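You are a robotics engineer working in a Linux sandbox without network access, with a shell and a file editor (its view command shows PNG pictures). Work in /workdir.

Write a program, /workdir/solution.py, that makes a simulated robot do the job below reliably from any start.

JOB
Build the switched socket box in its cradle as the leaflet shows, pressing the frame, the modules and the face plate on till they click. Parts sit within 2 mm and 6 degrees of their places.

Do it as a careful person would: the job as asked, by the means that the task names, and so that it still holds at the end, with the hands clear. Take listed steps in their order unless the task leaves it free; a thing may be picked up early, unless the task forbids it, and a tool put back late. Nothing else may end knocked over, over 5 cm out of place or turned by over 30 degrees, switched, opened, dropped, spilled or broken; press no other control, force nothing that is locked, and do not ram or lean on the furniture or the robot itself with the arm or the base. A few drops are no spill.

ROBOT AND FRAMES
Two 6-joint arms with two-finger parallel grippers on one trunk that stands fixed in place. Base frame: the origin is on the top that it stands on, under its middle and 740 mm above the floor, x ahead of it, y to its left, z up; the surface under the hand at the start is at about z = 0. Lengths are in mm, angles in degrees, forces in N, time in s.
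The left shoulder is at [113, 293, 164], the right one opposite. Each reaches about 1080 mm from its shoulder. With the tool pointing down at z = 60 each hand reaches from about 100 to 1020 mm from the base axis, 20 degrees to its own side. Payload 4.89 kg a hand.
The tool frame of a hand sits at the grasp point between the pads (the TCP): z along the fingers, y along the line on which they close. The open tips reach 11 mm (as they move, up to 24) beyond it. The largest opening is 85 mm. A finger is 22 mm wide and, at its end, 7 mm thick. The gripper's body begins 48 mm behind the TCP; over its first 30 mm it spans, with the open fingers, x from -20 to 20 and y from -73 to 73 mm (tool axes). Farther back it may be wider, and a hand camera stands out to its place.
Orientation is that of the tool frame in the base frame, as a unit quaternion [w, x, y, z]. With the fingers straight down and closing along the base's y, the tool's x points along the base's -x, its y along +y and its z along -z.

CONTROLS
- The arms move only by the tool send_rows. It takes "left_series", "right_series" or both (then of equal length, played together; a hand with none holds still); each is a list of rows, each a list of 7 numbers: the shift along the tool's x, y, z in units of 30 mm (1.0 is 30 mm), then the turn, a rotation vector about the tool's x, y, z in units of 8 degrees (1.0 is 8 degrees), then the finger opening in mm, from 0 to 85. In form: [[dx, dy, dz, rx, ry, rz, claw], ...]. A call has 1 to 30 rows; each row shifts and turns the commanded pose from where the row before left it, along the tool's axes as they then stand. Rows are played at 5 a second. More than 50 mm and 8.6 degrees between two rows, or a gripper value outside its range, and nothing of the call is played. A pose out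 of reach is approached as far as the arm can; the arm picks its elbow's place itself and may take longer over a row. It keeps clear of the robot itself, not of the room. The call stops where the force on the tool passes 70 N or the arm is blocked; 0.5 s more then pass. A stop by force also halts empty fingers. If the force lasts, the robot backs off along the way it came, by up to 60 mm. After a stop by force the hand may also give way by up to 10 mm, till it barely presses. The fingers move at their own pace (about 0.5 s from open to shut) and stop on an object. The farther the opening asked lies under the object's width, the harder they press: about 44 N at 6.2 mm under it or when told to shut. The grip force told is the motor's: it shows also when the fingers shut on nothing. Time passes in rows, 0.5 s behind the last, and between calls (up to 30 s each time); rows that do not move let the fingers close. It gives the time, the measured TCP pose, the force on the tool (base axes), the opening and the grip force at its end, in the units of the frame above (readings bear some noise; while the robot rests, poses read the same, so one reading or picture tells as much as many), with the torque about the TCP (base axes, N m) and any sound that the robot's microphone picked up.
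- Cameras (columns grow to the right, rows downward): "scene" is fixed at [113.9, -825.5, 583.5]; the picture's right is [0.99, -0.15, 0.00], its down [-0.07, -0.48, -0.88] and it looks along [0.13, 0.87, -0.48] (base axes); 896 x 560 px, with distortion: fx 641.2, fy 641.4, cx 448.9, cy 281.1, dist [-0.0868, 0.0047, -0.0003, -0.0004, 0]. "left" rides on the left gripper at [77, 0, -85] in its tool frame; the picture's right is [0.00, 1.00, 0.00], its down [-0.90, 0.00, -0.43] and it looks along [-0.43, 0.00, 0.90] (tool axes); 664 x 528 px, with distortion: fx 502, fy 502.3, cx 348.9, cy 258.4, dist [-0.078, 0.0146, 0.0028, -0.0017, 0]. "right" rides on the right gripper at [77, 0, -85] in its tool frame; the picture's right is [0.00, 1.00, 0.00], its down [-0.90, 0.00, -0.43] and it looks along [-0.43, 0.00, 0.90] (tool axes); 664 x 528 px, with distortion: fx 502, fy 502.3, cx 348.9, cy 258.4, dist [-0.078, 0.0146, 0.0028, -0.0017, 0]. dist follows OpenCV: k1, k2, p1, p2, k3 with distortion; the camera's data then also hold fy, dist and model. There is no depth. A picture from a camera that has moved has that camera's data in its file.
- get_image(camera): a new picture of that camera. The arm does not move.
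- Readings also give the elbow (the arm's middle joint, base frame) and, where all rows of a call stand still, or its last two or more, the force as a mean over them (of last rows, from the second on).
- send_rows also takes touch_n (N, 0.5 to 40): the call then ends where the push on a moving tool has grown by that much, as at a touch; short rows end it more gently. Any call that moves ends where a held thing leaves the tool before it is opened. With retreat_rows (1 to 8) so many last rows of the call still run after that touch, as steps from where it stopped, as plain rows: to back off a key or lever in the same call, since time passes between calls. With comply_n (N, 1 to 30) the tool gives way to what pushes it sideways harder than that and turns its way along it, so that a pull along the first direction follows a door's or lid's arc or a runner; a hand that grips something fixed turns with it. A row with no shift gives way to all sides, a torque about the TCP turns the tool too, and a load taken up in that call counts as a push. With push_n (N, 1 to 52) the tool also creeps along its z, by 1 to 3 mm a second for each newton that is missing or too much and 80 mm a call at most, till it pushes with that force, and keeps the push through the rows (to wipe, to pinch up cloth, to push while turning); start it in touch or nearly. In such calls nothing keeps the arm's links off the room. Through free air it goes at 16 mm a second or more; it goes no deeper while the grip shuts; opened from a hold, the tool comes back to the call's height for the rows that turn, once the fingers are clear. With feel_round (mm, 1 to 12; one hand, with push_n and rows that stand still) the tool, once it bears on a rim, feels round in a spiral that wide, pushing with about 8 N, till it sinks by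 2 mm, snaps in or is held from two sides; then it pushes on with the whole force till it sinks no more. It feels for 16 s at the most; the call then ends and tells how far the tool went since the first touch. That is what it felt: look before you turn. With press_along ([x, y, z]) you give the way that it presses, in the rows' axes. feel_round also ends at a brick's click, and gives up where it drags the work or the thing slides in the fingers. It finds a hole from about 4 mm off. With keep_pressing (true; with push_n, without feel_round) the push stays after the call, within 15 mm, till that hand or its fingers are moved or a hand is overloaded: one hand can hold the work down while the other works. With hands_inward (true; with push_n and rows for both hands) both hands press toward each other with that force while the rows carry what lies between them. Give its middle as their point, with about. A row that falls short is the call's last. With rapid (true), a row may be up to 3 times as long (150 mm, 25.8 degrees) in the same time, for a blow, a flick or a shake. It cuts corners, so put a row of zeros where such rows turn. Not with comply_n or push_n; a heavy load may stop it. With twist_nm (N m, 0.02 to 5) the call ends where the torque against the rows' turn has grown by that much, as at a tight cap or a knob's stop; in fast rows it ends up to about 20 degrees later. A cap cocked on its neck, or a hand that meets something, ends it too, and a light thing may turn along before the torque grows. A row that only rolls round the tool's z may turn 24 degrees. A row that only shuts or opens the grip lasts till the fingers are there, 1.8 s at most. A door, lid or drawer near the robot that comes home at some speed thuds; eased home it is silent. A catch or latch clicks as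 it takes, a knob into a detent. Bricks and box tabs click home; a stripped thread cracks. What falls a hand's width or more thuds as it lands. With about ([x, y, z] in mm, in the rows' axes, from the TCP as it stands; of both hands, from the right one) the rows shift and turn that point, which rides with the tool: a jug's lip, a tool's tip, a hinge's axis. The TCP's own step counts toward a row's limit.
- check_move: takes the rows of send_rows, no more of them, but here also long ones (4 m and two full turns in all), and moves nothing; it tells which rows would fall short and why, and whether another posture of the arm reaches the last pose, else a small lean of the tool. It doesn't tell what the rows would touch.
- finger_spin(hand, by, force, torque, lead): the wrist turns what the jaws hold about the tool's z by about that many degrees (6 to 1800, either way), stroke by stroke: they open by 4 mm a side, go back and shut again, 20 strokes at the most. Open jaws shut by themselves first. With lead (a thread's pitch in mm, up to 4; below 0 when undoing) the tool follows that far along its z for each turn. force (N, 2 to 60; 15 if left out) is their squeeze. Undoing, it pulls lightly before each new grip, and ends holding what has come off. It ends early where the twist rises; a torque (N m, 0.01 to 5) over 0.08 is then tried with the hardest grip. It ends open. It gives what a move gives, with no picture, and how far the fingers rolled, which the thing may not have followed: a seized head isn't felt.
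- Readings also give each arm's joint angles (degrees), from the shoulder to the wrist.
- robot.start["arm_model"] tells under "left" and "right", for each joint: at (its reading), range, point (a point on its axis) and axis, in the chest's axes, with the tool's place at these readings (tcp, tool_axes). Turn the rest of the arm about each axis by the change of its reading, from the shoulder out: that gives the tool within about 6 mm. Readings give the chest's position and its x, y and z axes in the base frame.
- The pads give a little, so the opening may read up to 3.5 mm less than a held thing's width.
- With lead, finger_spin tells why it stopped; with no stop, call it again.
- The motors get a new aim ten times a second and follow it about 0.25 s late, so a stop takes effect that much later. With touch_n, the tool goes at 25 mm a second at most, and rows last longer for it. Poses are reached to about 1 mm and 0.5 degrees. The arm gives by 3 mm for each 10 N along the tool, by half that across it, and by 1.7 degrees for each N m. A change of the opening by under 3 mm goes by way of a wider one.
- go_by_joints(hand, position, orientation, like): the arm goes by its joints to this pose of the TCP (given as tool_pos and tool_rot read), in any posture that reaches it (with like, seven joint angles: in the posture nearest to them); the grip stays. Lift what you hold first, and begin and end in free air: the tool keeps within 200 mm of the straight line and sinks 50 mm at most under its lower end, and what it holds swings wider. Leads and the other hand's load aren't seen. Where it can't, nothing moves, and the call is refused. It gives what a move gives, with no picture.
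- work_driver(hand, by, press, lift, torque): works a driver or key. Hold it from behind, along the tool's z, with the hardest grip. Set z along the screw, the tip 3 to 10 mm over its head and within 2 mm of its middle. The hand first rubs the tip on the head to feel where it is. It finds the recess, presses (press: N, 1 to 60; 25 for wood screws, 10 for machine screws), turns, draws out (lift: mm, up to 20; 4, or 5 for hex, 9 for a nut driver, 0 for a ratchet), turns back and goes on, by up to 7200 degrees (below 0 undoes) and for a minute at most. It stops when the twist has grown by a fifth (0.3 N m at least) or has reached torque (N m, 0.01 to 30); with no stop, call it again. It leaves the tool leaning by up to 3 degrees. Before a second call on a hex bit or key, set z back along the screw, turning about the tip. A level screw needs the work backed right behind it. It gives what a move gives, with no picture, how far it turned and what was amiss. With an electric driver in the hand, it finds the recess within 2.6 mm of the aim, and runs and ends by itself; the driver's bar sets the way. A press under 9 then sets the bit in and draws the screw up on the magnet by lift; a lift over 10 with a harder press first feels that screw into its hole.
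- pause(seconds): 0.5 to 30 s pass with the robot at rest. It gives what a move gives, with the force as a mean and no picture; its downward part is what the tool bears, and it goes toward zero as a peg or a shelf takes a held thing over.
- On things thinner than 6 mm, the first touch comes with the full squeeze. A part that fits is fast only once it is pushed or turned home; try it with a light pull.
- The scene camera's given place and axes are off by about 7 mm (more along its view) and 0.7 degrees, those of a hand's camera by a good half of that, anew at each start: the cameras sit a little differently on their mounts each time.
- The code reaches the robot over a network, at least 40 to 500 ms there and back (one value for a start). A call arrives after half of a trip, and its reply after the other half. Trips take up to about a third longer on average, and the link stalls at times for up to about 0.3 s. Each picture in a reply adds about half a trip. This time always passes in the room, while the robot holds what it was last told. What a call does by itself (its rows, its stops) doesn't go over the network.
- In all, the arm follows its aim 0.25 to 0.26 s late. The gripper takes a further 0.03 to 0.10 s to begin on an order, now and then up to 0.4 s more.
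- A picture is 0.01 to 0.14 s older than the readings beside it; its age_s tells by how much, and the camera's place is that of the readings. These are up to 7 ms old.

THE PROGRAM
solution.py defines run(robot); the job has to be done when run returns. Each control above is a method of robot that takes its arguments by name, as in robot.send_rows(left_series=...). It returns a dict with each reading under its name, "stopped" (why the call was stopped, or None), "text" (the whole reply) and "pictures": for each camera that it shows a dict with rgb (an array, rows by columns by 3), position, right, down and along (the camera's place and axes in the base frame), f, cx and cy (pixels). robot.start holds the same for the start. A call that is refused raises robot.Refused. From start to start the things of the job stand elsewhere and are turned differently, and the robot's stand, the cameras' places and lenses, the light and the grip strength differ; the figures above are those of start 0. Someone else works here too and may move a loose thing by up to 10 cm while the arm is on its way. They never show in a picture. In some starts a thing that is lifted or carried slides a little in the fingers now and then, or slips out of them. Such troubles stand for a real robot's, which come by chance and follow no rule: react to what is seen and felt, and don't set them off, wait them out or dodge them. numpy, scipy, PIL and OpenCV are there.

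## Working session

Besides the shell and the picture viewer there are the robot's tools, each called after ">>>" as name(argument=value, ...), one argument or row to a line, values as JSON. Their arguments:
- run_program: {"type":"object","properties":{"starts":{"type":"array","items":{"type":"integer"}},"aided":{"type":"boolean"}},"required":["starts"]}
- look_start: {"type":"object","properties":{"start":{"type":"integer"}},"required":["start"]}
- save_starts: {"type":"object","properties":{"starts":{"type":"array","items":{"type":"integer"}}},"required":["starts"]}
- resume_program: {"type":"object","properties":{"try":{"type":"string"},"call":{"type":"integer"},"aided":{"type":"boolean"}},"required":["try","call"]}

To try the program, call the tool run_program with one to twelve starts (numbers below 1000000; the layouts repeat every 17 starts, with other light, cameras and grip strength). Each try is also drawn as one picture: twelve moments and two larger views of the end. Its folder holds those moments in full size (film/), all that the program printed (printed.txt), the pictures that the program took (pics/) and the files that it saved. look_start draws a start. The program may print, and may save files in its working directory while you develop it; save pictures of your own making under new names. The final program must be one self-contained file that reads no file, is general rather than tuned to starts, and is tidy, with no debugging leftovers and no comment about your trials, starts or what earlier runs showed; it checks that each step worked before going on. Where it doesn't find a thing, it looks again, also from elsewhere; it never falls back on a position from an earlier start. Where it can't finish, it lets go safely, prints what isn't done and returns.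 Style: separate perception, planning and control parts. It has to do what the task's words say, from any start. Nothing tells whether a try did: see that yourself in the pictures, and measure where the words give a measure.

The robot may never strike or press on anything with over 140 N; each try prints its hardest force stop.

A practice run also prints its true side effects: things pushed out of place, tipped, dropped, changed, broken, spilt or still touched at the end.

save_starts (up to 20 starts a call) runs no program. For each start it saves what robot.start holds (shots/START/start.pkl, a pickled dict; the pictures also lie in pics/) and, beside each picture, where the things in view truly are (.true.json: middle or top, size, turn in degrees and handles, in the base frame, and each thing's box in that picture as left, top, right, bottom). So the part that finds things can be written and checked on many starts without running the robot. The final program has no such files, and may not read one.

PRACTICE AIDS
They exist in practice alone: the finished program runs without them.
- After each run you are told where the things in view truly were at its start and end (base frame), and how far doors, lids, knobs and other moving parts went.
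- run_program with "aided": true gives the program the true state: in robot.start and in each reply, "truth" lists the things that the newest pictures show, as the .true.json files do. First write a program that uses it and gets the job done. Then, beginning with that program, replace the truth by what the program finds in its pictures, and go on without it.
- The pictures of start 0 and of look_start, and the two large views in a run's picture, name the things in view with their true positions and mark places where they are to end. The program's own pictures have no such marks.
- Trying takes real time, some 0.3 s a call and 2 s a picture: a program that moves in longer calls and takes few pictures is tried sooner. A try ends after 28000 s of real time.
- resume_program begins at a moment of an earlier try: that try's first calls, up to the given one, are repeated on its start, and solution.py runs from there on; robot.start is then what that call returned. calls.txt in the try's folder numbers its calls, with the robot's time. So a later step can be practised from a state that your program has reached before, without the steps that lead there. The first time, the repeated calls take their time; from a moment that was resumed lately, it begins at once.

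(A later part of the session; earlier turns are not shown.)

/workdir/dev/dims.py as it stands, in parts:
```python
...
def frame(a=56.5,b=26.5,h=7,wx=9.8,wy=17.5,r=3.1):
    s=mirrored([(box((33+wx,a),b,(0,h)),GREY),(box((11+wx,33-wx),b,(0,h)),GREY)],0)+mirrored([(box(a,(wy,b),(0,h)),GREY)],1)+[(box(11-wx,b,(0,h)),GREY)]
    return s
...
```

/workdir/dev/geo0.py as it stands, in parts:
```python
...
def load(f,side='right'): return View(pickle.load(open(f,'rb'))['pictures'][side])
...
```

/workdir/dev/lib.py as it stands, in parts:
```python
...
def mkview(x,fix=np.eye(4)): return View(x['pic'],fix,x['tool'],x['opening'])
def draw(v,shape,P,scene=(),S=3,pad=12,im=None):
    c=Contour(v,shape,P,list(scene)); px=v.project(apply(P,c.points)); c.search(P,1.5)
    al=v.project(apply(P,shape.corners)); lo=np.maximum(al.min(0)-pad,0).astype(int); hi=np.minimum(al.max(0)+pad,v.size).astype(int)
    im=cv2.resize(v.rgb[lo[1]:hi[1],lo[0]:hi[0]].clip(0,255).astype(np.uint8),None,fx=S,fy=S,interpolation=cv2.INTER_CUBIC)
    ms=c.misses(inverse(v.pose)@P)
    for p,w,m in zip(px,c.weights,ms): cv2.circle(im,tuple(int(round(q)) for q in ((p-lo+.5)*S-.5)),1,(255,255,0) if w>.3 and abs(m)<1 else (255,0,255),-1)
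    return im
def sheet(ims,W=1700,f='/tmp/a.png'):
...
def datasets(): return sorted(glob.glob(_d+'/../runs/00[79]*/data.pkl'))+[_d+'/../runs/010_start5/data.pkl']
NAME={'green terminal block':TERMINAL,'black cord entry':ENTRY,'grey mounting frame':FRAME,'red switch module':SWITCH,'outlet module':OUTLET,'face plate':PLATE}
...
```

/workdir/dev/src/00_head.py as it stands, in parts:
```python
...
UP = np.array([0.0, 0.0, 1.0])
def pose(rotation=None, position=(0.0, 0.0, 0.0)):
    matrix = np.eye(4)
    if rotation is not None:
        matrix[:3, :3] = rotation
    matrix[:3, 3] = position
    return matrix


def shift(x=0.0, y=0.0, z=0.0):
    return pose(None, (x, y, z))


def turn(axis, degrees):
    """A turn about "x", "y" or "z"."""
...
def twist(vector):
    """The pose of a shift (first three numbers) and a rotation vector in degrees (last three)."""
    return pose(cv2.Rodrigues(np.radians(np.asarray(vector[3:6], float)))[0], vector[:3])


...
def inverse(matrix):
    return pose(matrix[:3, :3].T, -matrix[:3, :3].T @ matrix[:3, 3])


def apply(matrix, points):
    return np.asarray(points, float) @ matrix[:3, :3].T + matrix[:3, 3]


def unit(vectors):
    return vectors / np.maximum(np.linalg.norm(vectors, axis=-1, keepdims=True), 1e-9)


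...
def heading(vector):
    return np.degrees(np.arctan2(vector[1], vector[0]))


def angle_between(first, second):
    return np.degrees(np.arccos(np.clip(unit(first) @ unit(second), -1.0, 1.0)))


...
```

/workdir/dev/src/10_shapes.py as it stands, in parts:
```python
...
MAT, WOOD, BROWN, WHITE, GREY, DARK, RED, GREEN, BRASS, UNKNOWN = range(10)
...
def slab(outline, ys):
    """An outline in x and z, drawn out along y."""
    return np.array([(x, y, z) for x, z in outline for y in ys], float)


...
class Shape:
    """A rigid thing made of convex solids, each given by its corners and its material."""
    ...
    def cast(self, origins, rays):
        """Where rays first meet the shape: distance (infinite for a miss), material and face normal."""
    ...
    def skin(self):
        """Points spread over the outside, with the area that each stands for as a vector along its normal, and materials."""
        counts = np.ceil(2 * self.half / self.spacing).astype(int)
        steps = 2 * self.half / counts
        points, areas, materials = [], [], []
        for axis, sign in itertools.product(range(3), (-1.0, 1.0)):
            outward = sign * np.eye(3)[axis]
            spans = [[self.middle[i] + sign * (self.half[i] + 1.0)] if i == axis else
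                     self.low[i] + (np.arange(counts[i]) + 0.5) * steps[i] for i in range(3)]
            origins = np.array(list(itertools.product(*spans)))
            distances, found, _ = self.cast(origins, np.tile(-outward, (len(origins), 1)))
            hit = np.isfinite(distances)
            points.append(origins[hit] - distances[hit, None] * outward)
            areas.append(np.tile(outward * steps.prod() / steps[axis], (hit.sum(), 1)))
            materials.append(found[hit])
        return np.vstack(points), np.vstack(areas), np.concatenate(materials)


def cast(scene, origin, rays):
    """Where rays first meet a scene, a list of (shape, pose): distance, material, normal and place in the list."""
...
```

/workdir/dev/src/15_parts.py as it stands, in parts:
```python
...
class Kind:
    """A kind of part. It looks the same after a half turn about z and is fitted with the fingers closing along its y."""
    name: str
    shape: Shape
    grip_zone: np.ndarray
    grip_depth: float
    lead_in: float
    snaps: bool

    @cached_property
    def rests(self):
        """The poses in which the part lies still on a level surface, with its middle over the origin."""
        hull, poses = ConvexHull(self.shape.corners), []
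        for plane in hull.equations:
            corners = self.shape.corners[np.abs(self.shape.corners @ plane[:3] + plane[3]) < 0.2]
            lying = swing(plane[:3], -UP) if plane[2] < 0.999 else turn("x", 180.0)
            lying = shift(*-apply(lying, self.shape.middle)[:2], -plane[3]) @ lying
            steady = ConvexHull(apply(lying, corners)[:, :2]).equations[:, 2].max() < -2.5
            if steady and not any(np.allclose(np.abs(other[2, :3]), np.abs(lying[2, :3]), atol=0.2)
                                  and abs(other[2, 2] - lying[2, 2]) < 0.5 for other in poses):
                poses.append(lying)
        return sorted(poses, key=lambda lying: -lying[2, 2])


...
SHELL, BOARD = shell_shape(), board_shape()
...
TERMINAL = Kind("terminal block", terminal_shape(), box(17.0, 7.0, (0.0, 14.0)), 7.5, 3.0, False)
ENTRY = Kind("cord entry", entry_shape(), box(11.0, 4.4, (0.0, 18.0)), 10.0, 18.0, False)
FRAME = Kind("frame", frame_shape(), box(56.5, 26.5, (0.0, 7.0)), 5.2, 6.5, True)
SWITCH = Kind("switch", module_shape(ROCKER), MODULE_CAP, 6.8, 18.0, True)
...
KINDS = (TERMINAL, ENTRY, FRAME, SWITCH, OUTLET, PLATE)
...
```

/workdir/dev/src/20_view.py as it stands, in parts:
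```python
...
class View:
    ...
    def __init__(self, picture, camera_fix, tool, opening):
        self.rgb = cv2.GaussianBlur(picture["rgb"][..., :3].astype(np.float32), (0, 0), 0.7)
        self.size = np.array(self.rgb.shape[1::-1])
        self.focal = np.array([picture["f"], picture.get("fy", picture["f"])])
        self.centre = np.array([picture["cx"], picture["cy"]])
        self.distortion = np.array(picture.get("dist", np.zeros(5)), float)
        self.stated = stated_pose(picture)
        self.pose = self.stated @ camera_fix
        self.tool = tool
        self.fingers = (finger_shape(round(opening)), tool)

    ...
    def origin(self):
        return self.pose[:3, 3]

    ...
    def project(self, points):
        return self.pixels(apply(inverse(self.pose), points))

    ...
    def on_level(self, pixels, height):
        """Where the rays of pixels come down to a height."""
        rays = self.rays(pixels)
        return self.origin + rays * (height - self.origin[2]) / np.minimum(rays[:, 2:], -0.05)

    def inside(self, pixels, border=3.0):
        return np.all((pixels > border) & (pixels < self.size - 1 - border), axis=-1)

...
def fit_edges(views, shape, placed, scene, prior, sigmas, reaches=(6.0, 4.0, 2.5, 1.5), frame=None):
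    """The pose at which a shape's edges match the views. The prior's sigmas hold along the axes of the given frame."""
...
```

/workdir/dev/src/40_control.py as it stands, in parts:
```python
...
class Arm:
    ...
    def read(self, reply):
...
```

```bash
cd /workdir/dev; cat > src/22_colour.py <<'E'


# ======================================================================================
# Perception: colours, and finding things by them
# ======================================================================================

# Per material, its looks in light, shade and glare: log brightness, log red/green, log blue/green, and their spreads.
TINTS = np.array([
    (MAT, 4.57, -0.21, -0.14, 0.16, 0.035, 0.025), (MAT, 4.10, -0.21, -0.16, 0.40, 0.045, 0.035),
    (MAT, 4.75, -0.13, -0.15, 0.14, 0.040, 0.025), (WOOD, 4.72, 0.17, -0.28, 0.18, 0.030, 0.035),
    (WOOD, 4.25, 0.19, -0.31, 0.40, 0.035, 0.045), (WOOD, 4.55, 0.00, -0.22, 0.25, 0.100, 0.035),
    (BROWN, 4.15, 0.28, -0.37, 0.45, 0.050, 0.060), (BROWN, 4.85, 0.24, -0.26, 0.20, 0.050, 0.050),
    (WHITE, 5.32, 0.03, -0.04, 0.17, 0.025, 0.025), (WHITE, 4.85, 0.04, -0.06, 0.30, 0.045, 0.040),
    (GREY, 4.80, 0.00, 0.00, 0.13, 0.022, 0.022), (GREY, 4.35, 0.02, -0.02, 0.30, 0.040, 0.040),
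    (DARK, 3.85, 0.04, -0.03, 0.22, 0.040, 0.035), (DARK, 3.30, 0.04, -0.07, 0.42, 0.075, 0.065),
    (RED, 4.25, 1.03, -0.17, 0.30, 0.120, 0.060), (RED, 4.90, 0.60, -0.14, 0.30, 0.170, 0.060),
    (GREEN, 4.40, -0.58, -0.40, 0.22, 0.120, 0.045), (GREEN, 3.70, -0.63, -0.43, 0.35, 0.140, 0.060),
    (BRASS, 4.80, 0.21, -0.62, 0.30, 0.090, 0.130), (BRASS, 4.30, 0.25, -0.90, 0.30, 0.130, 0.150)], np.float32)


def tint_likelihood(tints, row):
    distance = np.square((tints - row[1:4]) / row[4:]) @ np.ones(3, np.float32)
    return np.square(1.0 / np.square(1.0 + distance / 6.0)) / row[4:].prod()


def material_fits(view):
    """For each material and pixel, how well the colour fits, from 0 to 1. The mat and the board give the white balance."""
    logs = np.log(view.rgb + 6.0)
    tints = np.dstack([logs.mean(axis=2), logs[..., 0] - logs[..., 1], logs[..., 2] - logs[..., 1]])
    samples, references = tints[::8, ::8].reshape(-1, 3), TINTS[(0, 3), 1:4]
    cast_of_light = np.zeros(3, np.float32)
    for spread in (0.09, 0.07, 0.05, 0.04, 0.04):
        offsets = samples[:, None] - references - cast_of_light
        weights = np.exp(-0.5 * np.square(offsets / (0.4, spread, spread)).sum(axis=2))
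        cast_of_light += (offsets * weights[..., None]).sum(axis=(0, 1)) / (weights.sum() + 20.0)
    tints -= cast_of_light
    likelihoods = np.zeros((UNKNOWN + 1, *tints.shape[:2]), np.float32)
    likelihoods[UNKNOWN] = 2.0
    for row in TINTS:
        likelihoods[int(row[0])] += tint_likelihood(tints, row)
    return np.sqrt(likelihoods / likelihoods.max(axis=0))


def outline(view, points):
    """The pixel polygon of a convex solid, or None if it lies behind the camera."""
    local = apply(inverse(view.pose), points)
    if np.ptp(local, axis=0).max() > 70.0:
        shares = np.linspace(0.0, 1.0, 9)[:, None, None, None]
        local = (shares * local[:, None] + (1.0 - shares) * local).reshape(-1, 3)
    local = local[local[:, 2] > 10.0]
    return cv2.convexHull(view.pixels(local).round().astype(np.int32)) if len(local) > 2 else None


class Evidence:
    """What each pixel of a view says for each material (up to 1) or for what is known to be there (down to -1)."""

    def __init__(self, view, scene, margin=1.5):
        self.view, self.scene = view, list(scene)
        if view.fits is None:
            view.fits = material_fits(view)
        expected = np.zeros(view.fits.shape, np.uint8)
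        expected[:BROWN + 1] = 1
        for shape, placed in self.scene + [view.fingers]:
            reach = np.linalg.norm(apply(placed, shape.middle) - view.origin)
            for points, material in shape.solids:
                polygon = outline(view, apply(placed, points)) if material > BROWN else None
                if polygon is not None:
                    cv2.fillConvexPoly(expected[material], polygon, 1)
                    cv2.polylines(expected[material], [polygon], True, 1, int(2 * margin * view.focal[0] / max(reach, 130.0)) + 1)
        self.hidden = expected[UNKNOWN] > 0
        expected[UNKNOWN] = 1
        self.odds = (view.fits - (view.fits * expected).max(axis=0)) * ~self.hidden
        self.odds[:, (0, -1)] = self.odds[:, :, (0, -1)] = 0.0
        self.unexplained = self.odds[WHITE:UNKNOWN].max(axis=0) > 0.35

    def at(self, materials, pixels):
        columns, rows = np.moveaxis(np.clip(pixels + 0.5, 0, self.view.size - 1).astype(int), -1, 0)
        return self.odds[materials, rows, columns]


def poses_around(pivot, vectors):
    """The pivot's pose after each of many shifts and turns along its own axes."""
    moves = np.tile(np.eye(4), (len(vectors), 1, 1))
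    moves[:, :3, :3], moves[:, :3, 3] = Rotation.from_rotvec(vectors[:, 3:], degrees=True).as_matrix(), vectors[:, :3]
    return pivot @ moves


def fit_colours(evidences, shape, placed, sigmas, frame=None, rounds=7):
    """The pose, within about these sigmas along the given frame's axes, at which a shape covers its colours best."""
    random = np.random.default_rng(0)
    pivot = pose(None if frame is None else frame[:3, :3], apply(placed, shape.middle))
    chosen = random.permutation(len(shape.skin[0]))[:600]
    points, areas, materials = (column[chosen] for column in shape.skin)
    points, areas = apply(placed, points), areas @ placed[:3, :3].T
    shown = []
    for evidence in evidences:
        sights = points - evidence.view.origin
        ranges, facing = np.linalg.norm(sights, axis=1), -(unit(sights) * unit(areas)).sum(axis=1)
        distances = cast([(shape, placed), *evidence.scene], evidence.view.origin, unit(sights))[0]
        shown.append(np.where(facing > 0.0, distances > ranges - 4.0, facing > -0.3))
    points, areas = apply(inverse(pivot), points), areas @ pivot[:3, :3]
    mean, spread = np.zeros(6), np.array(sigmas, float)
    for _ in range(rounds):
        vectors = mean + spread * random.standard_normal((100, 6))
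        merits = np.zeros(len(vectors))
        for evidence, keep in zip(evidences, shown):
            to_camera = inverse(evidence.view.pose) @ poses_around(pivot, vectors)
            turned = to_camera[:, :3, :3].transpose(0, 2, 1)
            local = points[keep] @ turned + to_camera[:, None, :3, 3]
            weights = np.maximum(-((areas[keep] @ turned) * local).sum(axis=2), 0.0) / np.maximum(local[..., 2], 50.0) ** 3
            merits += (weights * evidence.at(materials[keep], evidence.view.pixels(local))).sum(axis=1)
        merits -= 0.004 * np.abs(merits).max() * np.square(vectors / np.maximum(sigmas, 1e-6)).sum(axis=1)
        best = vectors[np.argsort(-merits)[:12]]
        mean, spread = best.mean(axis=0), 0.35 * spread + 0.75 * best.std(axis=0)
    return pivot @ twist(mean) @ inverse(pivot) @ placed


def agreement(evidence, shape, placed):
    """How well a posed shape explains the colours (up to 1), and the share of it that the view shows."""
    view = evidence.view
    corners = view.project(apply(placed, shape.corners))
    scale = view.focal[0] / np.linalg.norm(apply(placed, shape.middle) - view.origin)
    low, high = corners.min(axis=0) - 4.0 * scale, corners.max(axis=0) + 4.0 * scale
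    stride = max(np.sqrt(np.prod(high - low) / 3000.0), 1.0)
    grid = np.dstack(np.meshgrid(np.arange(low[0], high[0], stride), np.arange(low[1], high[1], stride)))
    pixels = grid.reshape(-1, 2)
    rays = view.rays(pixels)
    distances, materials = cast([(shape, placed)], view.origin, rays)[:2]
    columns, rows = np.clip(pixels + 0.5, 0, view.size - 1).astype(int).T
    covered, open_to_view = np.isfinite(distances), view.inside(pixels, 0.0) & ~evidence.hidden[rows, columns]
    shown = covered & open_to_view & (cast(evidence.scene, view.origin, rays)[0] > distances - 3.0)
    kernel = np.ones((2 * int(3.0 * scale / stride + 0.5) + 1,) * 2, np.uint8)
    around = cv2.dilate(covered.reshape(grid.shape[:2]).astype(np.uint8), kernel).ravel().astype(bool) & ~covered
    spill = (around & open_to_view & evidence.unexplained[rows, columns]).sum()
    support = evidence.at(materials[shown], pixels[shown]).sum()
    return float((support - 0.5 * spill) / max(shown.sum(), 10)), float(shown.sum() / max(covered.sum(), 1))


def level_under(scene, points):
    """The height of the table, or of what is known to stand on it, under points."""
    heights = np.zeros(len(points))
    for shape, placed in scene:
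        above = apply(inverse(placed), np.c_[points[:, :2], np.full(len(points), 300.0)])
        heights = np.maximum(heights, 300.0 - shape.cast(above, np.tile(-placed[2, :3], (len(points), 1)))[0])
    return heights


def set_down(scene, shape, placed, origin=None):
    """The pose moved up or down, or along the line of sight from an origin, till the shape rests on the scene."""
    points = apply(placed, shape.skin[0][::5])
    middle = apply(placed, shape.middle)
    points = middle + (points - middle) * (0.75, 0.75, 1.0)
    lowest = apply(placed, shape.corners)[:, 2].min()
    rise = np.percentile(level_under(scene, points), 80, method="lower") - lowest
    way = UP if origin is None else (origin - middle) / (origin - middle)[2]
    return shift(*(rise * way)) @ placed


@dataclass(eq=False)
class Sighting:
    """A part as the pictures show it."""
    kind: Kind
    pose: np.ndarray
    colours: float
    edges: float
    distance: float

    @property
    def merit(self):
        return self.colours + self.edges

    @property
    def middle(self):
        return apply(self.pose, self.kind.shape.middle)

    @property
    def tilt(self):
        return angle_between(self.pose[:3, 2], UP)


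def blobs(evidence):
    """Patches of unexplained pixels that are big enough for a part, the biggest first: pixels and area in square mm."""
    view = evidence.view
    size = max(int(round(1.2 * view.focal[0] / view.origin[2])), 3)
    mask = cv2.morphologyEx(evidence.unexplained.astype(np.uint8), cv2.MORPH_CLOSE, np.ones((2, 2), np.uint8))
    mask = cv2.morphologyEx(mask, cv2.MORPH_OPEN, np.ones((size, size), np.uint8))
    count, labels, stats, centres = cv2.connectedComponentsWithStats(cv2.dilate(mask, np.ones((size + 1, size + 1), np.uint8)))
    ranges = np.linalg.norm(view.on_level(centres, 15.0) - view.origin, axis=1)
    found = []
    for label in np.flatnonzero(stats[:, 4] * (ranges / view.focal[0]) ** 2 > 70.0):
        pixels = np.argwhere((labels == label) & (mask > 0))[:, ::-1]
        if label and len(pixels):
            found.append((pixels, len(pixels) * (ranges[label] / view.focal[0]) ** 2))
    return sorted(found, key=lambda blob: -blob[1])


def guesses(evidence, pixels, kind, rests):
    """For each way of lying, the rough pose at which a kind of part covers most of a blob, with the area covered."""
    view, shape = evidence.view, kind.shape
    low, high = pixels.min(axis=0), pixels.max(axis=0)
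    centre = (low + high) / 2
    level = level_under(evidence.scene, view.on_level([centre], 15.0))[0]
    scale = view.focal[0] / np.linalg.norm(view.on_level([centre], 15.0)[0] - view.origin)
    stride = max(3.5 * scale, np.sqrt(np.prod(high - low + 1.0) / 250.0))
    seeds = np.dstack(np.meshgrid(*[np.arange(-span, span + 1) for span in (high - low) // (2 * stride)])).reshape(-1, 2) * stride
    chosen = np.random.default_rng(0).permutation(len(shape.skin[0]))[:350]
    points, areas, materials = (column[chosen] for column in shape.skin)
    for rest in rests:
        height = level + apply(rest, shape.middle)[2]
        spot = view.on_level([centre], height)[0]
        best = (-np.inf, None, None)
        for yaw in np.arange(0.0, 180.0 if abs(rest[2, 2]) > 0.99 else 360.0, 7.5 if shape.half[0] > 30.0 else 15.0):
            placed = shift(*spot[:2], level) @ turn("z", yaw) @ rest
            weights = areas @ placed[:3, :3].T @ unit(view.origin - spot)
            facing = weights > 0.0
            merits = evidence.at(materials[facing], view.project(apply(placed, points[facing])) + seeds[:, None]) @ weights[facing]
            if merits.max() > best[0]:
                best = (merits.max(), placed, seeds[merits.argmax()], weights[facing].sum())
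        merit, placed, seed, area = best
        if merit > 0.15 * area:
            yield merit * len(shape.skin[0]) / len(chosen), shift(*(view.on_level([centre + seed], height)[0] - spot)) @ placed


LYING_STILL = np.array([3.0, 3.0, 0.8, 0.4, 0.4, 10.0])
LYING_ASKEW = np.array([4.0, 4.0, 4.0, 12.0, 12.0, 10.0])


def measure(evidences, kind, placed, sigmas, frame=None):
    """A part's pose in some views, first by its colours and then by its edges, with how well both agree."""
    views, scene = [evidence.view for evidence in evidences], evidences[0].scene
    rough = fit_colours(evidences, kind.shape, placed, sigmas, frame)
    reach = np.linalg.norm(apply(rough, kind.shape.middle) - views[-1].origin)
    reaches = (5.0, 3.0, 2.0, 1.5) if reach < 280.0 else (3.0, 1.5)
    fitted, edges = fit_edges(views, kind.shape, rough, scene, placed, sigmas, reaches, frame)
    colours, shares = np.array([agreement(evidence, kind.shape, fitted) for evidence in evidences]).T
    return Sighting(kind, fitted, float(colours @ shares / max(shares.sum(), 0.4)), edges, reach)


def identify(evidence, pixels, area, kinds):
    """The parts that a blob may be, the likeliest first."""
    candidates = []
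    for kind in kinds:
        footprint = 4 * kind.shape.half[0] * kind.shape.half[1]
        if area > 0.12 * footprint:
            candidates += [(merit, kind, placed) for merit, placed in guesses(evidence, pixels, kind, kind.rests)]
    candidates.sort(key=lambda candidate: -candidate[0])
    sightings = []
    for merit, kind, placed in candidates[:5]:
        if merit > 0.65 * candidates[0][0]:
            placed = set_down(evidence.scene, kind.shape, placed, evidence.view.origin)
            sightings.append(measure([evidence], kind, placed, LYING_STILL))
    return sorted(sightings, key=lambda sighting: -sighting.merit)


def find_parts(view, scene, kinds, on_table):
    """All loose parts that a view shows in front of a known scene."""
    found, tried = [], []
    for _ in range(3):
        evidence = Evidence(view, scene + [(sighting.kind.shape, sighting.pose) for sighting in found])
        evidence.scene, known = list(scene), len(found)
        for pixels, area in blobs(evidence):
            spot = view.on_level([pixels.mean(axis=0)], 15.0)[0]
            if area < 15000.0 and on_table(spot) and not any(np.linalg.norm(spot - other) < 5.0 for other in tried):
                tried.append(spot)
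                found += [sighting for sighting in identify(evidence, pixels, area, kinds)[:1] if sighting.merit > 0.55]
        if len(found) == known:
            break
    return found
E
sed -i 's/        self.fingers = (finger_shape(round(opening)), tool)/&\n        self.fits = None/' src/20_view.py
cat > v8.py <<'E'
from lib import *
cal=pickle.load(open('cal.pkl','rb')); mode=sys.argv[1]; part=int(sys.argv[2]); res=[]
def leaflet(D):
    t=[t for x in D for t in x['truth'] if 'leaflet' in t['name']][0]
    return (Shape([(slab([(0,0),(193,0),(186,265),(0,3)],(-212,212)),UNKNOWN)],30),shift(*t['centre'][:2],0)@turn('z',t['yaw']+90)@shift(-97))
for f in datasets()[:-1][part::2]:
    D=pickle.load(open(f,'rb')); LF=leaflet(D)
    for i,x in enumerate(D):
        if (f,x['side']) not in cal or (x['tag']=='survey')!=(mode=='s') or x['tag']=='shell': continue
        fix,S=cal[f,x['side']]; v=mkview(x,fix); dz=S[2,3]-9; v.pose=shift(z=-dz)@v.pose; v.fingers=(v.fingers[0],shift(z=-dz)@v.tool); S=shift(z=-dz)@S
        t0=time.time(); ok=lambda p:p[0]>-60 and np.hypot(p[0]-60,abs(p[1])-420)>90 and abs(p[1])<520
        F=find_parts(v,[(BOARD,S),(SHELL,S),LF],KINDS,ok); dt=time.time()-t0; ev=Evidence(v,[]); used=set()
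        for t in x['truth']:
            if t['name'] not in NAME: continue
            k=NAME[t['name']]; p=v.project(t['centre']); 
            j=min(range(len(F)),key=lambda j:np.linalg.norm(F[j].middle-t['centre'])) if F else None
            e=np.linalg.norm(F[j].middle-t['centre']) if F else 99
            if e<15: used.add(j)
            mg=max(t['size'])*.55*500/np.linalg.norm(v.origin-t['centre'])
            if not v.inside(p,mg) or p[1]>365-mg: continue
            s=F[j] if e<15 else None; ye=(heading(s.pose[:3,0])-t['yaw']+90)%180-90 if s and t['tilt']<30 else 0
            good=bool(s and s.kind is k and abs(s.tilt-t['tilt'])<12 and e<4 and abs(ye)<6)
            res.append((k.name,good,e,s.colours if s else 0,s.edges if s else 0,dt))
            if not good: print('BAD',f[-16:-9],i,k.name,t['centre'],t['tilt'],s and (s.kind.name,round(s.tilt),round(e,1),round(ye),round(s.colours,2),round(s.edges,2)))
        for j,s in enumerate(F):
            if j not in used and s.merit>.8: print('FALSE',f[-16:-9],i,s.kind.name,s.middle.round(),round(s.tilt),round(s.colours,2),round(s.edges,2))
for k in KINDS:
    r=np.array([a[1:] for a in res if a[0]==k.name],float); g=r[r[:,0]>0]
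    if len(g): print(k.name,len(r),len(g),'err',np.percentile(g[:,1],[50,100]),'col',np.percentile(g[:,2],[0,50]),'edge',np.percentile(g[:,3],[0,50]),'t',r[:,4].mean().round(1))
E
two(){ (python3 $1 $2 0 > /tmp/o0 2>&1 & python3 $1 $2 1 > /tmp/o1 2>&1; wait); cat /tmp/o0 /tmp/o1 | sed 's/np.float64//g' | cut -c1-200; }; time two v8.py s
```

```text
FALSE start17 1 frame [-4. 40. 57.] 90 0.5 0.4
BAD start17 2 cord entry [322.0, 173.0, 18.0] 0 ('cord entry', 180, (0.5), 1, 0.58, 0.81)
BAD start17 21 cord entry [322.0, 173.0, 18.0] 0 ('cord entry', 180, (2.5), 1, 0.66, 0.83)
FALSE start18 0 outlet [-30.  -0.  10.] 84 0.23 0.64
BAD start18 2 frame [305.0, 215.0, 23.0] 0 ('frame', 180, (0.4), 0, 0.88, 0.77)
BAD start23 0 cord entry [337.0, -205.0, 18.0] 0 ('cord entry', 180, (0.8), 0, 0.65, 0.8)
FALSE start23 2 outlet [10. 22. 10.] 84 0.67 0.21
BAD start23 17 cord entry [389.0, -225.0, 18.0] 0 ('cord entry', 180, (1.7), 2, 0.66, 0.83)
BAD start23 17 cord entry [337.0, -205.0, 18.0] 0 ('cord entry', 180, (1.4), 0, 0.69, 0.84)
BAD start23 17 switch [466.0, -234.0, 10.0] 84 ('outlet', 84, (2.5), 0, 0.38, 0.83)
BAD start28 1 terminal block [394.0, 13.0, 13.0] 25 ('terminal block', 180, (6.3), 4, 0.57, 0.29)
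BAD start28 1 cord entry [143.0, 53.0, 9.0] 0 ('cord entry', 180, (1.2), -1, 0.53, 0.92)
BAD start28 2 cord entry [143.0, 53.0, 9.0] 0 ('cord entry', 180, (0.5), -1, 0.54, 0.63)
BAD start28 2 cord entry [320.0, 20.0, 18.0] 0 ('cord entry', 0, (4.3), -1, 0.8, 0.32)
BAD start28 2 frame [305.0, 215.0, 23.0] 0 ('frame', 180, (1.0), 0, 0.9, 0.82)
FALSE start32 0 frame [-10. -32.  57.] 90 0.69 0.27
BAD start32 1 outlet [400.0, 41.0, 18.0] 19 ('outlet', 0, (5.5), -6, 0.74, 0.56)
FALSE start32 1 outlet [ 5. 28. 13.] 0 0.64 0.23
BAD start32 2 cord entry [99.0, 132.0, 9.0] 0 ('cord entry', 180, (1.3), -1, 0.64, 0.99)
BAD start32 2 cord entry [376.0, 164.0, 18.0] 0 ('cord entry', 180, (1.9), 1, 0.58, 0.67)
BAD start32 2 outlet [400.0, 41.0, 18.0] 19 ('outlet', 0, (5.3), 3, 0.72, 0.43)
BAD start32 21 outlet [400.0, 41.0, 18.0] 19 ('outlet', 0, (5.6), 4, 0.73, 0.39)
BAD start32 22 outlet [400.0, 41.0, 18.0] 19 ('outlet', 0, (5.6), -5, 0.73, 0.5)
BAD start44 1 terminal block [354.0, 94.0, 7.0] 90 ('terminal block', 180, (2.1), 0, 0.77, 0.68)
BAD start44 1 cord entry [21.0, -112.0, 9.0] 0 ('cord entry', 180, (1.2), 1, 0.63, 0.89)
BAD start44 2 frame [255.0, 165.0, 23.0] 0 ('frame', 180, (1.2), 0, 0.9, 0.77)
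terminal block 11 9 err [1.25 2.52] col [0.62 0.67] edge [0.66 0.77] t 10.8
cord entry 20 9 err [1.16 2.61] col [0.58 0.66] edge [0.58 0.72] t 10.6
frame 7 4 err [1.59 2.26] col [0.85 0.88] edge [0.72 0.79] t 10.6
switch 23 22 err [1.34 3.46] col [0.37 0.72] edge [0.71 0.87] t 9.9
outlet 20 16 err [1.01 2.71] col [0.42 0.84] edge [0.74 0.91] t 10.9
face plate 5 5 err [1.3  2.06] col [0.9  0.93] edge [0.79 0.98] t 9.4
BAD start27 1 terminal block [354.0, 94.0, 7.0] 90 ('terminal block', 180, (1.3), 0, 0.78, 0.62)
BAD start27 1 cord entry [21.0, -112.0, 9.0] 0 ('cord entry', 180, (2.1), 0, 0.54, 0.85)
BAD start27 2 frame [255.0, 165.0, 23.0] 0 ('frame', 180, (1.5), 0, 0.88, 0.76)
FALSE start27 2 outlet [ 2.  1. 10.] 84 0.42 0.44
BAD start27 17 frame [255.0, 165.0, 23.0] 0 ('frame', 180, (2.1), 0, 0.84, 0.75)
BAD start27 18 cord entry [21.0, -112.0, 9.0] 0 ('cord entry', 180, (2.1), 2, 0.51, 0.87)
FALSE start27 18 face plate [-41.   5.   7.] 0 0.57 0.35
BAD start21 1 switch [468.0, 52.0, 10.0] 84 ('outlet', 84, (3.0), 0, 0.65, 0.86)
BAD start21 2 switch [468.0, 52.0, 10.0] 84 ('outlet', 84, (2.7), 0, 0.53, 0.66)
FALSE start26 1 outlet [ 5. 26. 13.] 0 0.62 0.22
BAD start26 2 cord entry [407.0, 49.0, 18.0] 0 ('cord entry', 180, (2.1), 0, 0.5, 0.75)
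BAD start26 2 cord entry [332.0, 287.0, 9.0] 0 ('cord entry', 180, (1.5), 0, 0.61, 0.94)
BAD start26 17 cord entry [407.0, 49.0, 18.0] 0 ('cord entry', 180, (2.4), 0, 0.63, 0.82)
BAD start26 17 cord entry [332.0, 287.0, 9.0] 0 ('cord entry', 180, (2.3), 0, 0.65, 0.99)
FALSE start26 17 frame [36. 18. 27.] 90 0.64 0.24
FALSE start26 17 cord entry [-66. -19.   4.] 90 0.59 0.28
FALSE start26 18 face plate [-41.   6.   8.] 180 0.64 0.23
FALSE start26 18 face plate [ 394. -277.   16.] 180 0.53 0.51
BAD start29 0 outlet [419.0, -65.0, 10.0] 84 ('cord entry', 180, (13.9), 0, 0.33, 0.29)
BAD start29 20 cord entry [363.0, 46.0, 18.0] 0 ('cord entry', 180, (2.1), -1, 0.64, 0.71)
FALSE start29 20 cord entry [-26.   6.   9.] 180 0.59 0.37
BAD start29 21 cord entry [363.0, 46.0, 18.0] 0 ('cord entry', 180, (2.5), 0, 0.76, 0.92)
FALSE start29 21 face plate [ 285. -280.   69.] 90 0.5 0.56
BAD start33 1 cord entry [139.0, -130.0, 9.0] 0 ('cord entry', 180, (0.9), 1, 0.68, 0.73)
BAD start33 1 frame [305.0, 65.0, 23.0] 0 ('frame', 180, (1.6), 0, 0.87, 0.8)
terminal block 11 10 err [1.71 2.24] col [0.51 0.67] edge [0.61 0.72] t 9.7
cord entry 16 7 err [1.53 2.19] col [0.35 0.61] edge [0.6 0.8] t 10.8
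frame 7 4 err [1.95 2.47] col [0.82 0.83] edge [0.73 0.82] t 9.8
switch 17 15 err [1.57 1.98] col [0.45 0.77] edge [0.76 0.88] t 10.4
outlet 18 17 err [1.5  2.64] col [0.42 0.83] edge [0.69 0.9 ] t 10.7
face plate 4 4 err [2.05 2.34] col [0.9  0.92] edge [0.94 0.97] t 6.3
real	4m24.025s
user	7m42.240s
sys	0m1.716s
```

```bash
cd /workdir/dev; python3 - <<'E'
s=open('src/22_colour.py').read()
i=s.index('    def at(self'); j=s.index('def poses_around')
s=s[:i]+'''    def index(self, materials, pixels):
        """Where the odds of materials at pixels lie in the flattened array."""
        width, height = self.view.size
        columns = np.minimum(np.maximum(pixels[..., 0] + 0.5, 0.0), width - 1.0).astype(np.int32)
        rows = np.minimum(np.maximum(pixels[..., 1] + 0.5, 0.0), height - 1.0).astype(np.int32)
        return (materials * height + rows) * width + columns

    def at(self, materials, pixels):
        return self.odds.take(self.index(materials, pixels))


'''+s[j:]
i=s.index('def guesses'); j=s.index('LYING_STILL =')
s=s[:i]+'''def guesses(evidence, pixels, area, shape, rests):
    """For each way of lying, the rough pose at which a shape covers most of a blob, with the area covered."""
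    view = evidence.view
    low, high = pixels.min(axis=0), pixels.max(axis=0)
    centre = (low + high) / 2
    spot = view.on_level([centre], 15.0)
    level, sight = level_under(evidence.scene, spot)[0], view.origin - spot[0]
    stride = int(max(3.5 * view.focal[0] / np.linalg.norm(sight), np.sqrt(np.prod(high - low + 1.0) / 200.0)))
    seeds = np.dstack(np.meshgrid(*[np.arange(-span, span + 1) for span in (high - low) // (2 * stride)])).reshape(-1, 2) * stride
    points, areas, materials = shape.sample(260)
    for rest in rests:
        height = level + apply(rest, shape.middle)[2]
        spot = view.on_level([centre], height)[0]
        yaws = np.arange(0.0, 180.0 if abs(rest[2, 2]) > 0.99 else 360.0, 7.5 if shape.half[0] > 30.0 else 15.0)
        poses = poses_around(shift(*spot[:2], level), np.c_[np.zeros((len(yaws), 5)), yaws]) @ rest
        weights = np.maximum(unit(sight) @ poses[:, :3, :3] @ areas.T, 0.0)
        if weights.sum(axis=1).min() > 3.5 * area:
            continue
        indices = evidence.index(materials, view.project(points @ poses[:, :3, :3].transpose(0, 2, 1) + poses[:, None, :3, 3]))
        merits = np.array([evidence.odds.take(index[weight > 0.0] + (seeds @ (1, view.size[0]))[:, None], mode="clip")
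                           @ weight[weight > 0.0] for index, weight in zip(indices, weights)])
        best, seed = np.unravel_index(merits.argmax(), merits.shape)
        if merits.max() > 0.15 * weights[best].sum():
            yield merits.max(), shift(*(view.on_level([centre + seeds[seed]], height)[0] - spot)) @ poses[best]


'''+s[j:]
s=s.replace('''    candidates = []
    for kind in kinds:
        footprint = 4 * kind.shape.half[0] * kind.shape.half[1]
        if area > 0.12 * footprint:
            candidates += [(merit, kind, placed) for merit, placed in guesses(evidence, pixels, kind, kind.rests)]
''','''    candidates = [(merit, kind, placed) for kind in kinds for merit, placed in guesses(evidence, pixels, area, kind.shape, kind.rests)]
''')
s=s.replace('''    chosen = random.permutation(len(shape.skin[0]))[:600]
    points, areas, materials = (column[chosen] for column in shape.skin)
''','''    points, areas, materials = shape.sample(600)
''')
s=s.replace("points = apply(placed, shape.skin[0][::5])","points = apply(placed, shape.sample(100)[0])")
s=s.replace('''        return self.colours + self.edges
''','''        """How well the pictures bear it out, with a little in favour of a part that stands upright."""
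        return self.colours + self.edges + self.kind.upright_bonus * (self.tilt < 35.0)
''')
open('src/22_colour.py','w').write(s)
s=open('src/10_shapes.py').read()
s=s.replace('''        return np.vstack(points), np.vstack(areas), np.concatenate(materials)
''','''        order = np.random.default_rng(0).permutation(sum(map(len, points)))
        return np.vstack(points)[order], np.vstack(areas)[order], np.concatenate(materials)[order]

    def sample(self, count):
        """At most so many points of the skin, which together stand for all of it."""
        points, areas, materials = self.skin
        return points[:count], areas[:count] * max(len(points) / count, 1.0), materials[:count]
''')
open('src/10_shapes.py','w').write(s)
s=open('src/15_parts.py').read()
s=s.replace("    snaps: bool\n","    snaps: bool\n    upright_bonus: float = 0.03\n").replace("10.0, 18.0, False)","10.0, 18.0, False, 0.12)").replace("5.2, 6.5, True)","5.2, 6.5, True, 0.2)")
open('src/15_parts.py','w').write(s)
E
python3 prof.py | cut -c1-130 | grep -v "^$" | sed 's#/workdir/dev/src/##' | head -18
cat > v9.py <<'E'
# two-view inspection on close-up pairs
from lib import *
cal=pickle.load(open('cal.pkl','rb')); part=int(sys.argv[2]); res=[]; ims=[]
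def leaflet(D):
    t=[t for x in D for t in x['truth'] if 'leaflet' in t['name']][0]
    return (Shape([(slab([(0,0),(193,0),(186,265),(0,3)],(-212,212)),UNKNOWN)],30),shift(*t['centre'][:2],0)@turn('z',t['yaw']+90)@shift(-97))
for f in datasets()[:-1][part::2]:
    D=pickle.load(open(f,'rb')); LF=leaflet(D)
    for i,(x,y) in enumerate(zip(D,D[1:])):
        name=x['tag']
        if name not in NAME or y['tag']!=name or x['side']!=y['side'] or (f,x['side']) not in cal: continue
        fix,S=cal[f,x['side']]; dz=S[2,3]-9; S=shift(z=-dz)@S; V=[mkview(z,fix) for z in (x,y)]
        for v in V: v.pose=shift(z=-dz)@v.pose; v.fingers=(v.fingers[0],shift(z=-dz)@v.tool)
        ts=[min([t for t in z['truth'] if t['name']==name] or [dict(centre=[0,0,999])],key=lambda t:np.linalg.norm(v.project(t['centre'])-v.centre)) for z,v in zip((x,y),V)]
        if ts[0]!=ts[1] or 'tilt' not in ts[0]: continue
        t=ts[0]; sc=[(BOARD,S),(SHELL,S),LF]; t0=time.time()
        E=[Evidence(v,sc) for v in V]; C=[]
        for e in E:
            B=[b for b in blobs(e) if np.linalg.norm(b[0]-e.view.project(t['centre']),axis=1).min()<(70 if t['size'][0]>100 else 15)]
            if B: C+=identify(e,*B[0],KINDS)[:3]
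        R=[measure(E,c.kind,c.pose,sg) for c in C for sg in (LYING_STILL,LYING_ASKEW)]
        if not R: print('NONE',f[-16:-9],i,name,t['centre']); continue
        st=max(R[::2],key=lambda s:s.merit); ak=max(R[1::2],key=lambda s:s.merit); s=ak if ak.merit>st.merit+.08 else st
        riv=max([r.merit for r in R if r.kind is not s.kind or angle_between(r.pose[:3,2],s.pose[:3,2])>45] or [0])
        e=np.linalg.norm(s.middle-t['centre']); ye=(heading(s.pose[:3,0])-t['yaw']+90)%180-90 if t['tilt']<30 else 0
        good=s.kind is NAME[name] and abs(s.tilt-t['tilt'])<3 and e<2.5 and abs(ye)<2
        if not good or t['tilt'] or s.merit-riv<.05: print('ok ' if good else 'BAD',f[-16:-9],i,name[:9],t['tilt'],'->',s.kind.name,'%.1f e%.1f y%.1f c%.2f e%.2f askew+%.2f lead %.2f'%(s.tilt,e,ye,s.colours,s.edges,ak.merit-st.merit,s.merit-riv))
        if not good: ims+=[draw(v,s.kind.shape,s.pose,sc,S=2 if t['size'][0]<100 else 1) for v in V]
        res.append((NAME[name].name,good,e,s.colours,s.edges,ak.merit-st.merit if not t['tilt'] else 0,abs(ak.tilt-t['tilt']),time.time()-t0))
for k in KINDS:
    r=np.array([a[1:] for a in res if a[0]==k.name],float); g=r[r[:,0]>0]
    if len(g): print(k.name,len(r),len(g),'err',np.percentile(g[:,1],[50,100]),'col',np.percentile(g[:,2],[0,50]),'edge',np.percentile(g[:,3],[0,50]),'askew gain',g[:,4].max().round(2),'tilt err',np.percentile(g[:,5],[50,100]),'t',r[:,6].mean().round(1))
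if ims: sheet(ims,f='/tmp/%s.png'%'ab'[part])
E
cat > two.sh <<'E'
(python3 $1 $2 0 > /tmp/o0 2>&1 & python3 $1 $2 1 > /tmp/o1 2>&1; wait); cat /tmp/o0 /tmp/o1 | sed 's/np.float64//g' | cut -c1-200
E
time sh two.sh v9.py c
```

```text
5
Mon Dec 21 19:14:16 2026    /tmp/p
         106917 function calls in 1.577 seconds
   Ordered by: cumulative time
   List reduced from 236 to 22 due to restriction <22>
   ncalls  tottime  percall  cumtime  percall filename:lineno(function)
        1    0.000    0.000    1.577    1.577 {built-in method builtins.exec}
        1    0.001    0.001    1.577    1.577 <string>:1(<module>)
        1    0.000    0.000    1.575    1.575 22_colour.py:256(find_parts)
        9    0.001    0.000    1.202    0.134 22_colour.py:244(identify)
       11    0.001    0.000    0.682    0.062 22_colour.py:233(measure)
       90    0.225    0.003    0.506    0.006 22_colour.py:203(guesses)
       11    0.140    0.013    0.413    0.038 22_colour.py:94(fit_colours)
        2    0.035    0.017    0.328    0.164 22_colour.py:57(__init__)
        1    0.081    0.081    0.270    0.270 22_colour.py:26(material_fits)
      690    0.184    0.000    0.219    0.000 20_view.py:45(pixels)
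       11    0.001    0.000    0.198    0.018 20_view.py:148(fit_edges)
       20    0.170    0.008    0.171    0.009 22_colour.py:21(tint_likelihood)
ok  start17 17 red switc 84 -> switch 83.7 e2.0 y0.0 c0.69 e0.54 askew+-0.01 lead 0.34
BAD start17 32 red switc 0 -> switch 0.7 e2.5 y0.1 c0.84 e0.74 askew+0.02 lead 1.61
ok  start18 9 green ter 180 -> terminal block 179.8 e1.3 y0.0 c0.87 e0.57 askew+0.00 lead 0.25
ok  start18 11 black cor 90 -> cord entry 90.1 e1.6 y0.0 c0.84 e0.72 askew+0.01 lead 0.11
ok  start23 32 red switc 84 -> switch 83.3 e2.0 y0.0 c0.48 e0.59 askew+0.03 lead 0.13
ok  start23 34 face plat 7 -> face plate 6.5 e1.8 y0.1 c0.93 e0.88 askew+0.61 lead 1.18
ok  start32 17 outlet mo 19 -> outlet 20.2 e1.0 y0.3 c0.84 e0.73 askew+0.66 lead 0.84
ok  start44 9 green ter 90 -> terminal block 90.5 e1.0 y0.0 c0.74 e0.53 askew+-0.01 lead 0.05
terminal block 5 5 err [1.01 1.33] col [0.7  0.74] edge [0.53 0.68] askew gain 0.0 tilt err [0.97 3.17] t 3.5
cord entry 9 9 err [0.96 2.14] col [0.59 0.75] edge [0.71 0.83] askew gain 0.01 tilt err [0.64 0.97] t 3.2
frame 6 6 err [1.08 1.15] col [0.79 0.8 ] edge [0.75 0.79] askew gain 0.0 tilt err [0.28 0.35] t 3.0
switch 9 8 err [1.7  2.37] col [0.48 0.79] edge [0.54 0.64] askew gain 0.06 tilt err [1.2  2.29] t 1.9
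outlet 8 8 err [1.33 2.11] col [0.7  0.88] edge [0.61 0.7 ] askew gain 0.02 tilt err [1.32 3.8 ] t 1.8
face plate 3 3 err [2.09 2.27] col [0.9  0.93] edge [0.88 0.9 ] askew gain 0.0 tilt err [0.47 0.55] t 2.8
ok  start27 25 green ter 90 -> terminal block 90.8 e2.1 y0.0 c0.76 e0.59 askew+0.01 lead 0.13
ok  start21 17 red switc 84 -> switch 83.5 e0.9 y0.0 c0.53 e0.62 askew+-0.01 lead 0.14
ok  start26 15 outlet mo 84 -> outlet 84.1 e1.1 y0.0 c0.48 e0.58 askew+0.06 lead 0.25
ok  start29 18 outlet mo 84 -> outlet 84.1 e0.6 y0.0 c0.35 e0.51 askew+-0.20 lead 0.20
ok  start29 29 red switc 84 -> switch 83.9 e1.1 y0.0 c0.62 e0.47 askew+0.04 lead 0.22
terminal block 3 3 err [1.65 2.12] col [0.76 0.79] edge [0.59 0.67] askew gain 0.0 tilt err [0.85 1.44] t 3.2
cord entry 6 6 err [0.82 1.13] col [0.69 0.81] edge [0.76 0.82] askew gain 0.01 tilt err [0.41 1.02] t 3.1
frame 5 5 err [1.15 1.3 ] col [0.8  0.83] edge [0.77 0.81] askew gain 0.0 tilt err [0.12 0.26] t 2.9
switch 8 8 err [1.27 1.84] col [0.53 0.82] edge [0.47 0.74] askew gain 0.02 tilt err [1.11 2.23] t 2.0
outlet 7 7 err [1.24 2.02] col [0.35 0.86] edge [0.51 0.71] askew gain 0.07 tilt err [ 1.11 77.1 ] t 2.2
face plate 3 3 err [1.75 2.16] col [0.92 0.92] edge [0.89 0.9 ] askew gain 0.0 tilt err [0.38 0.81] t 3.2
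real	1m45.057s
user	3m5.610s
sys	0m1.561s
```

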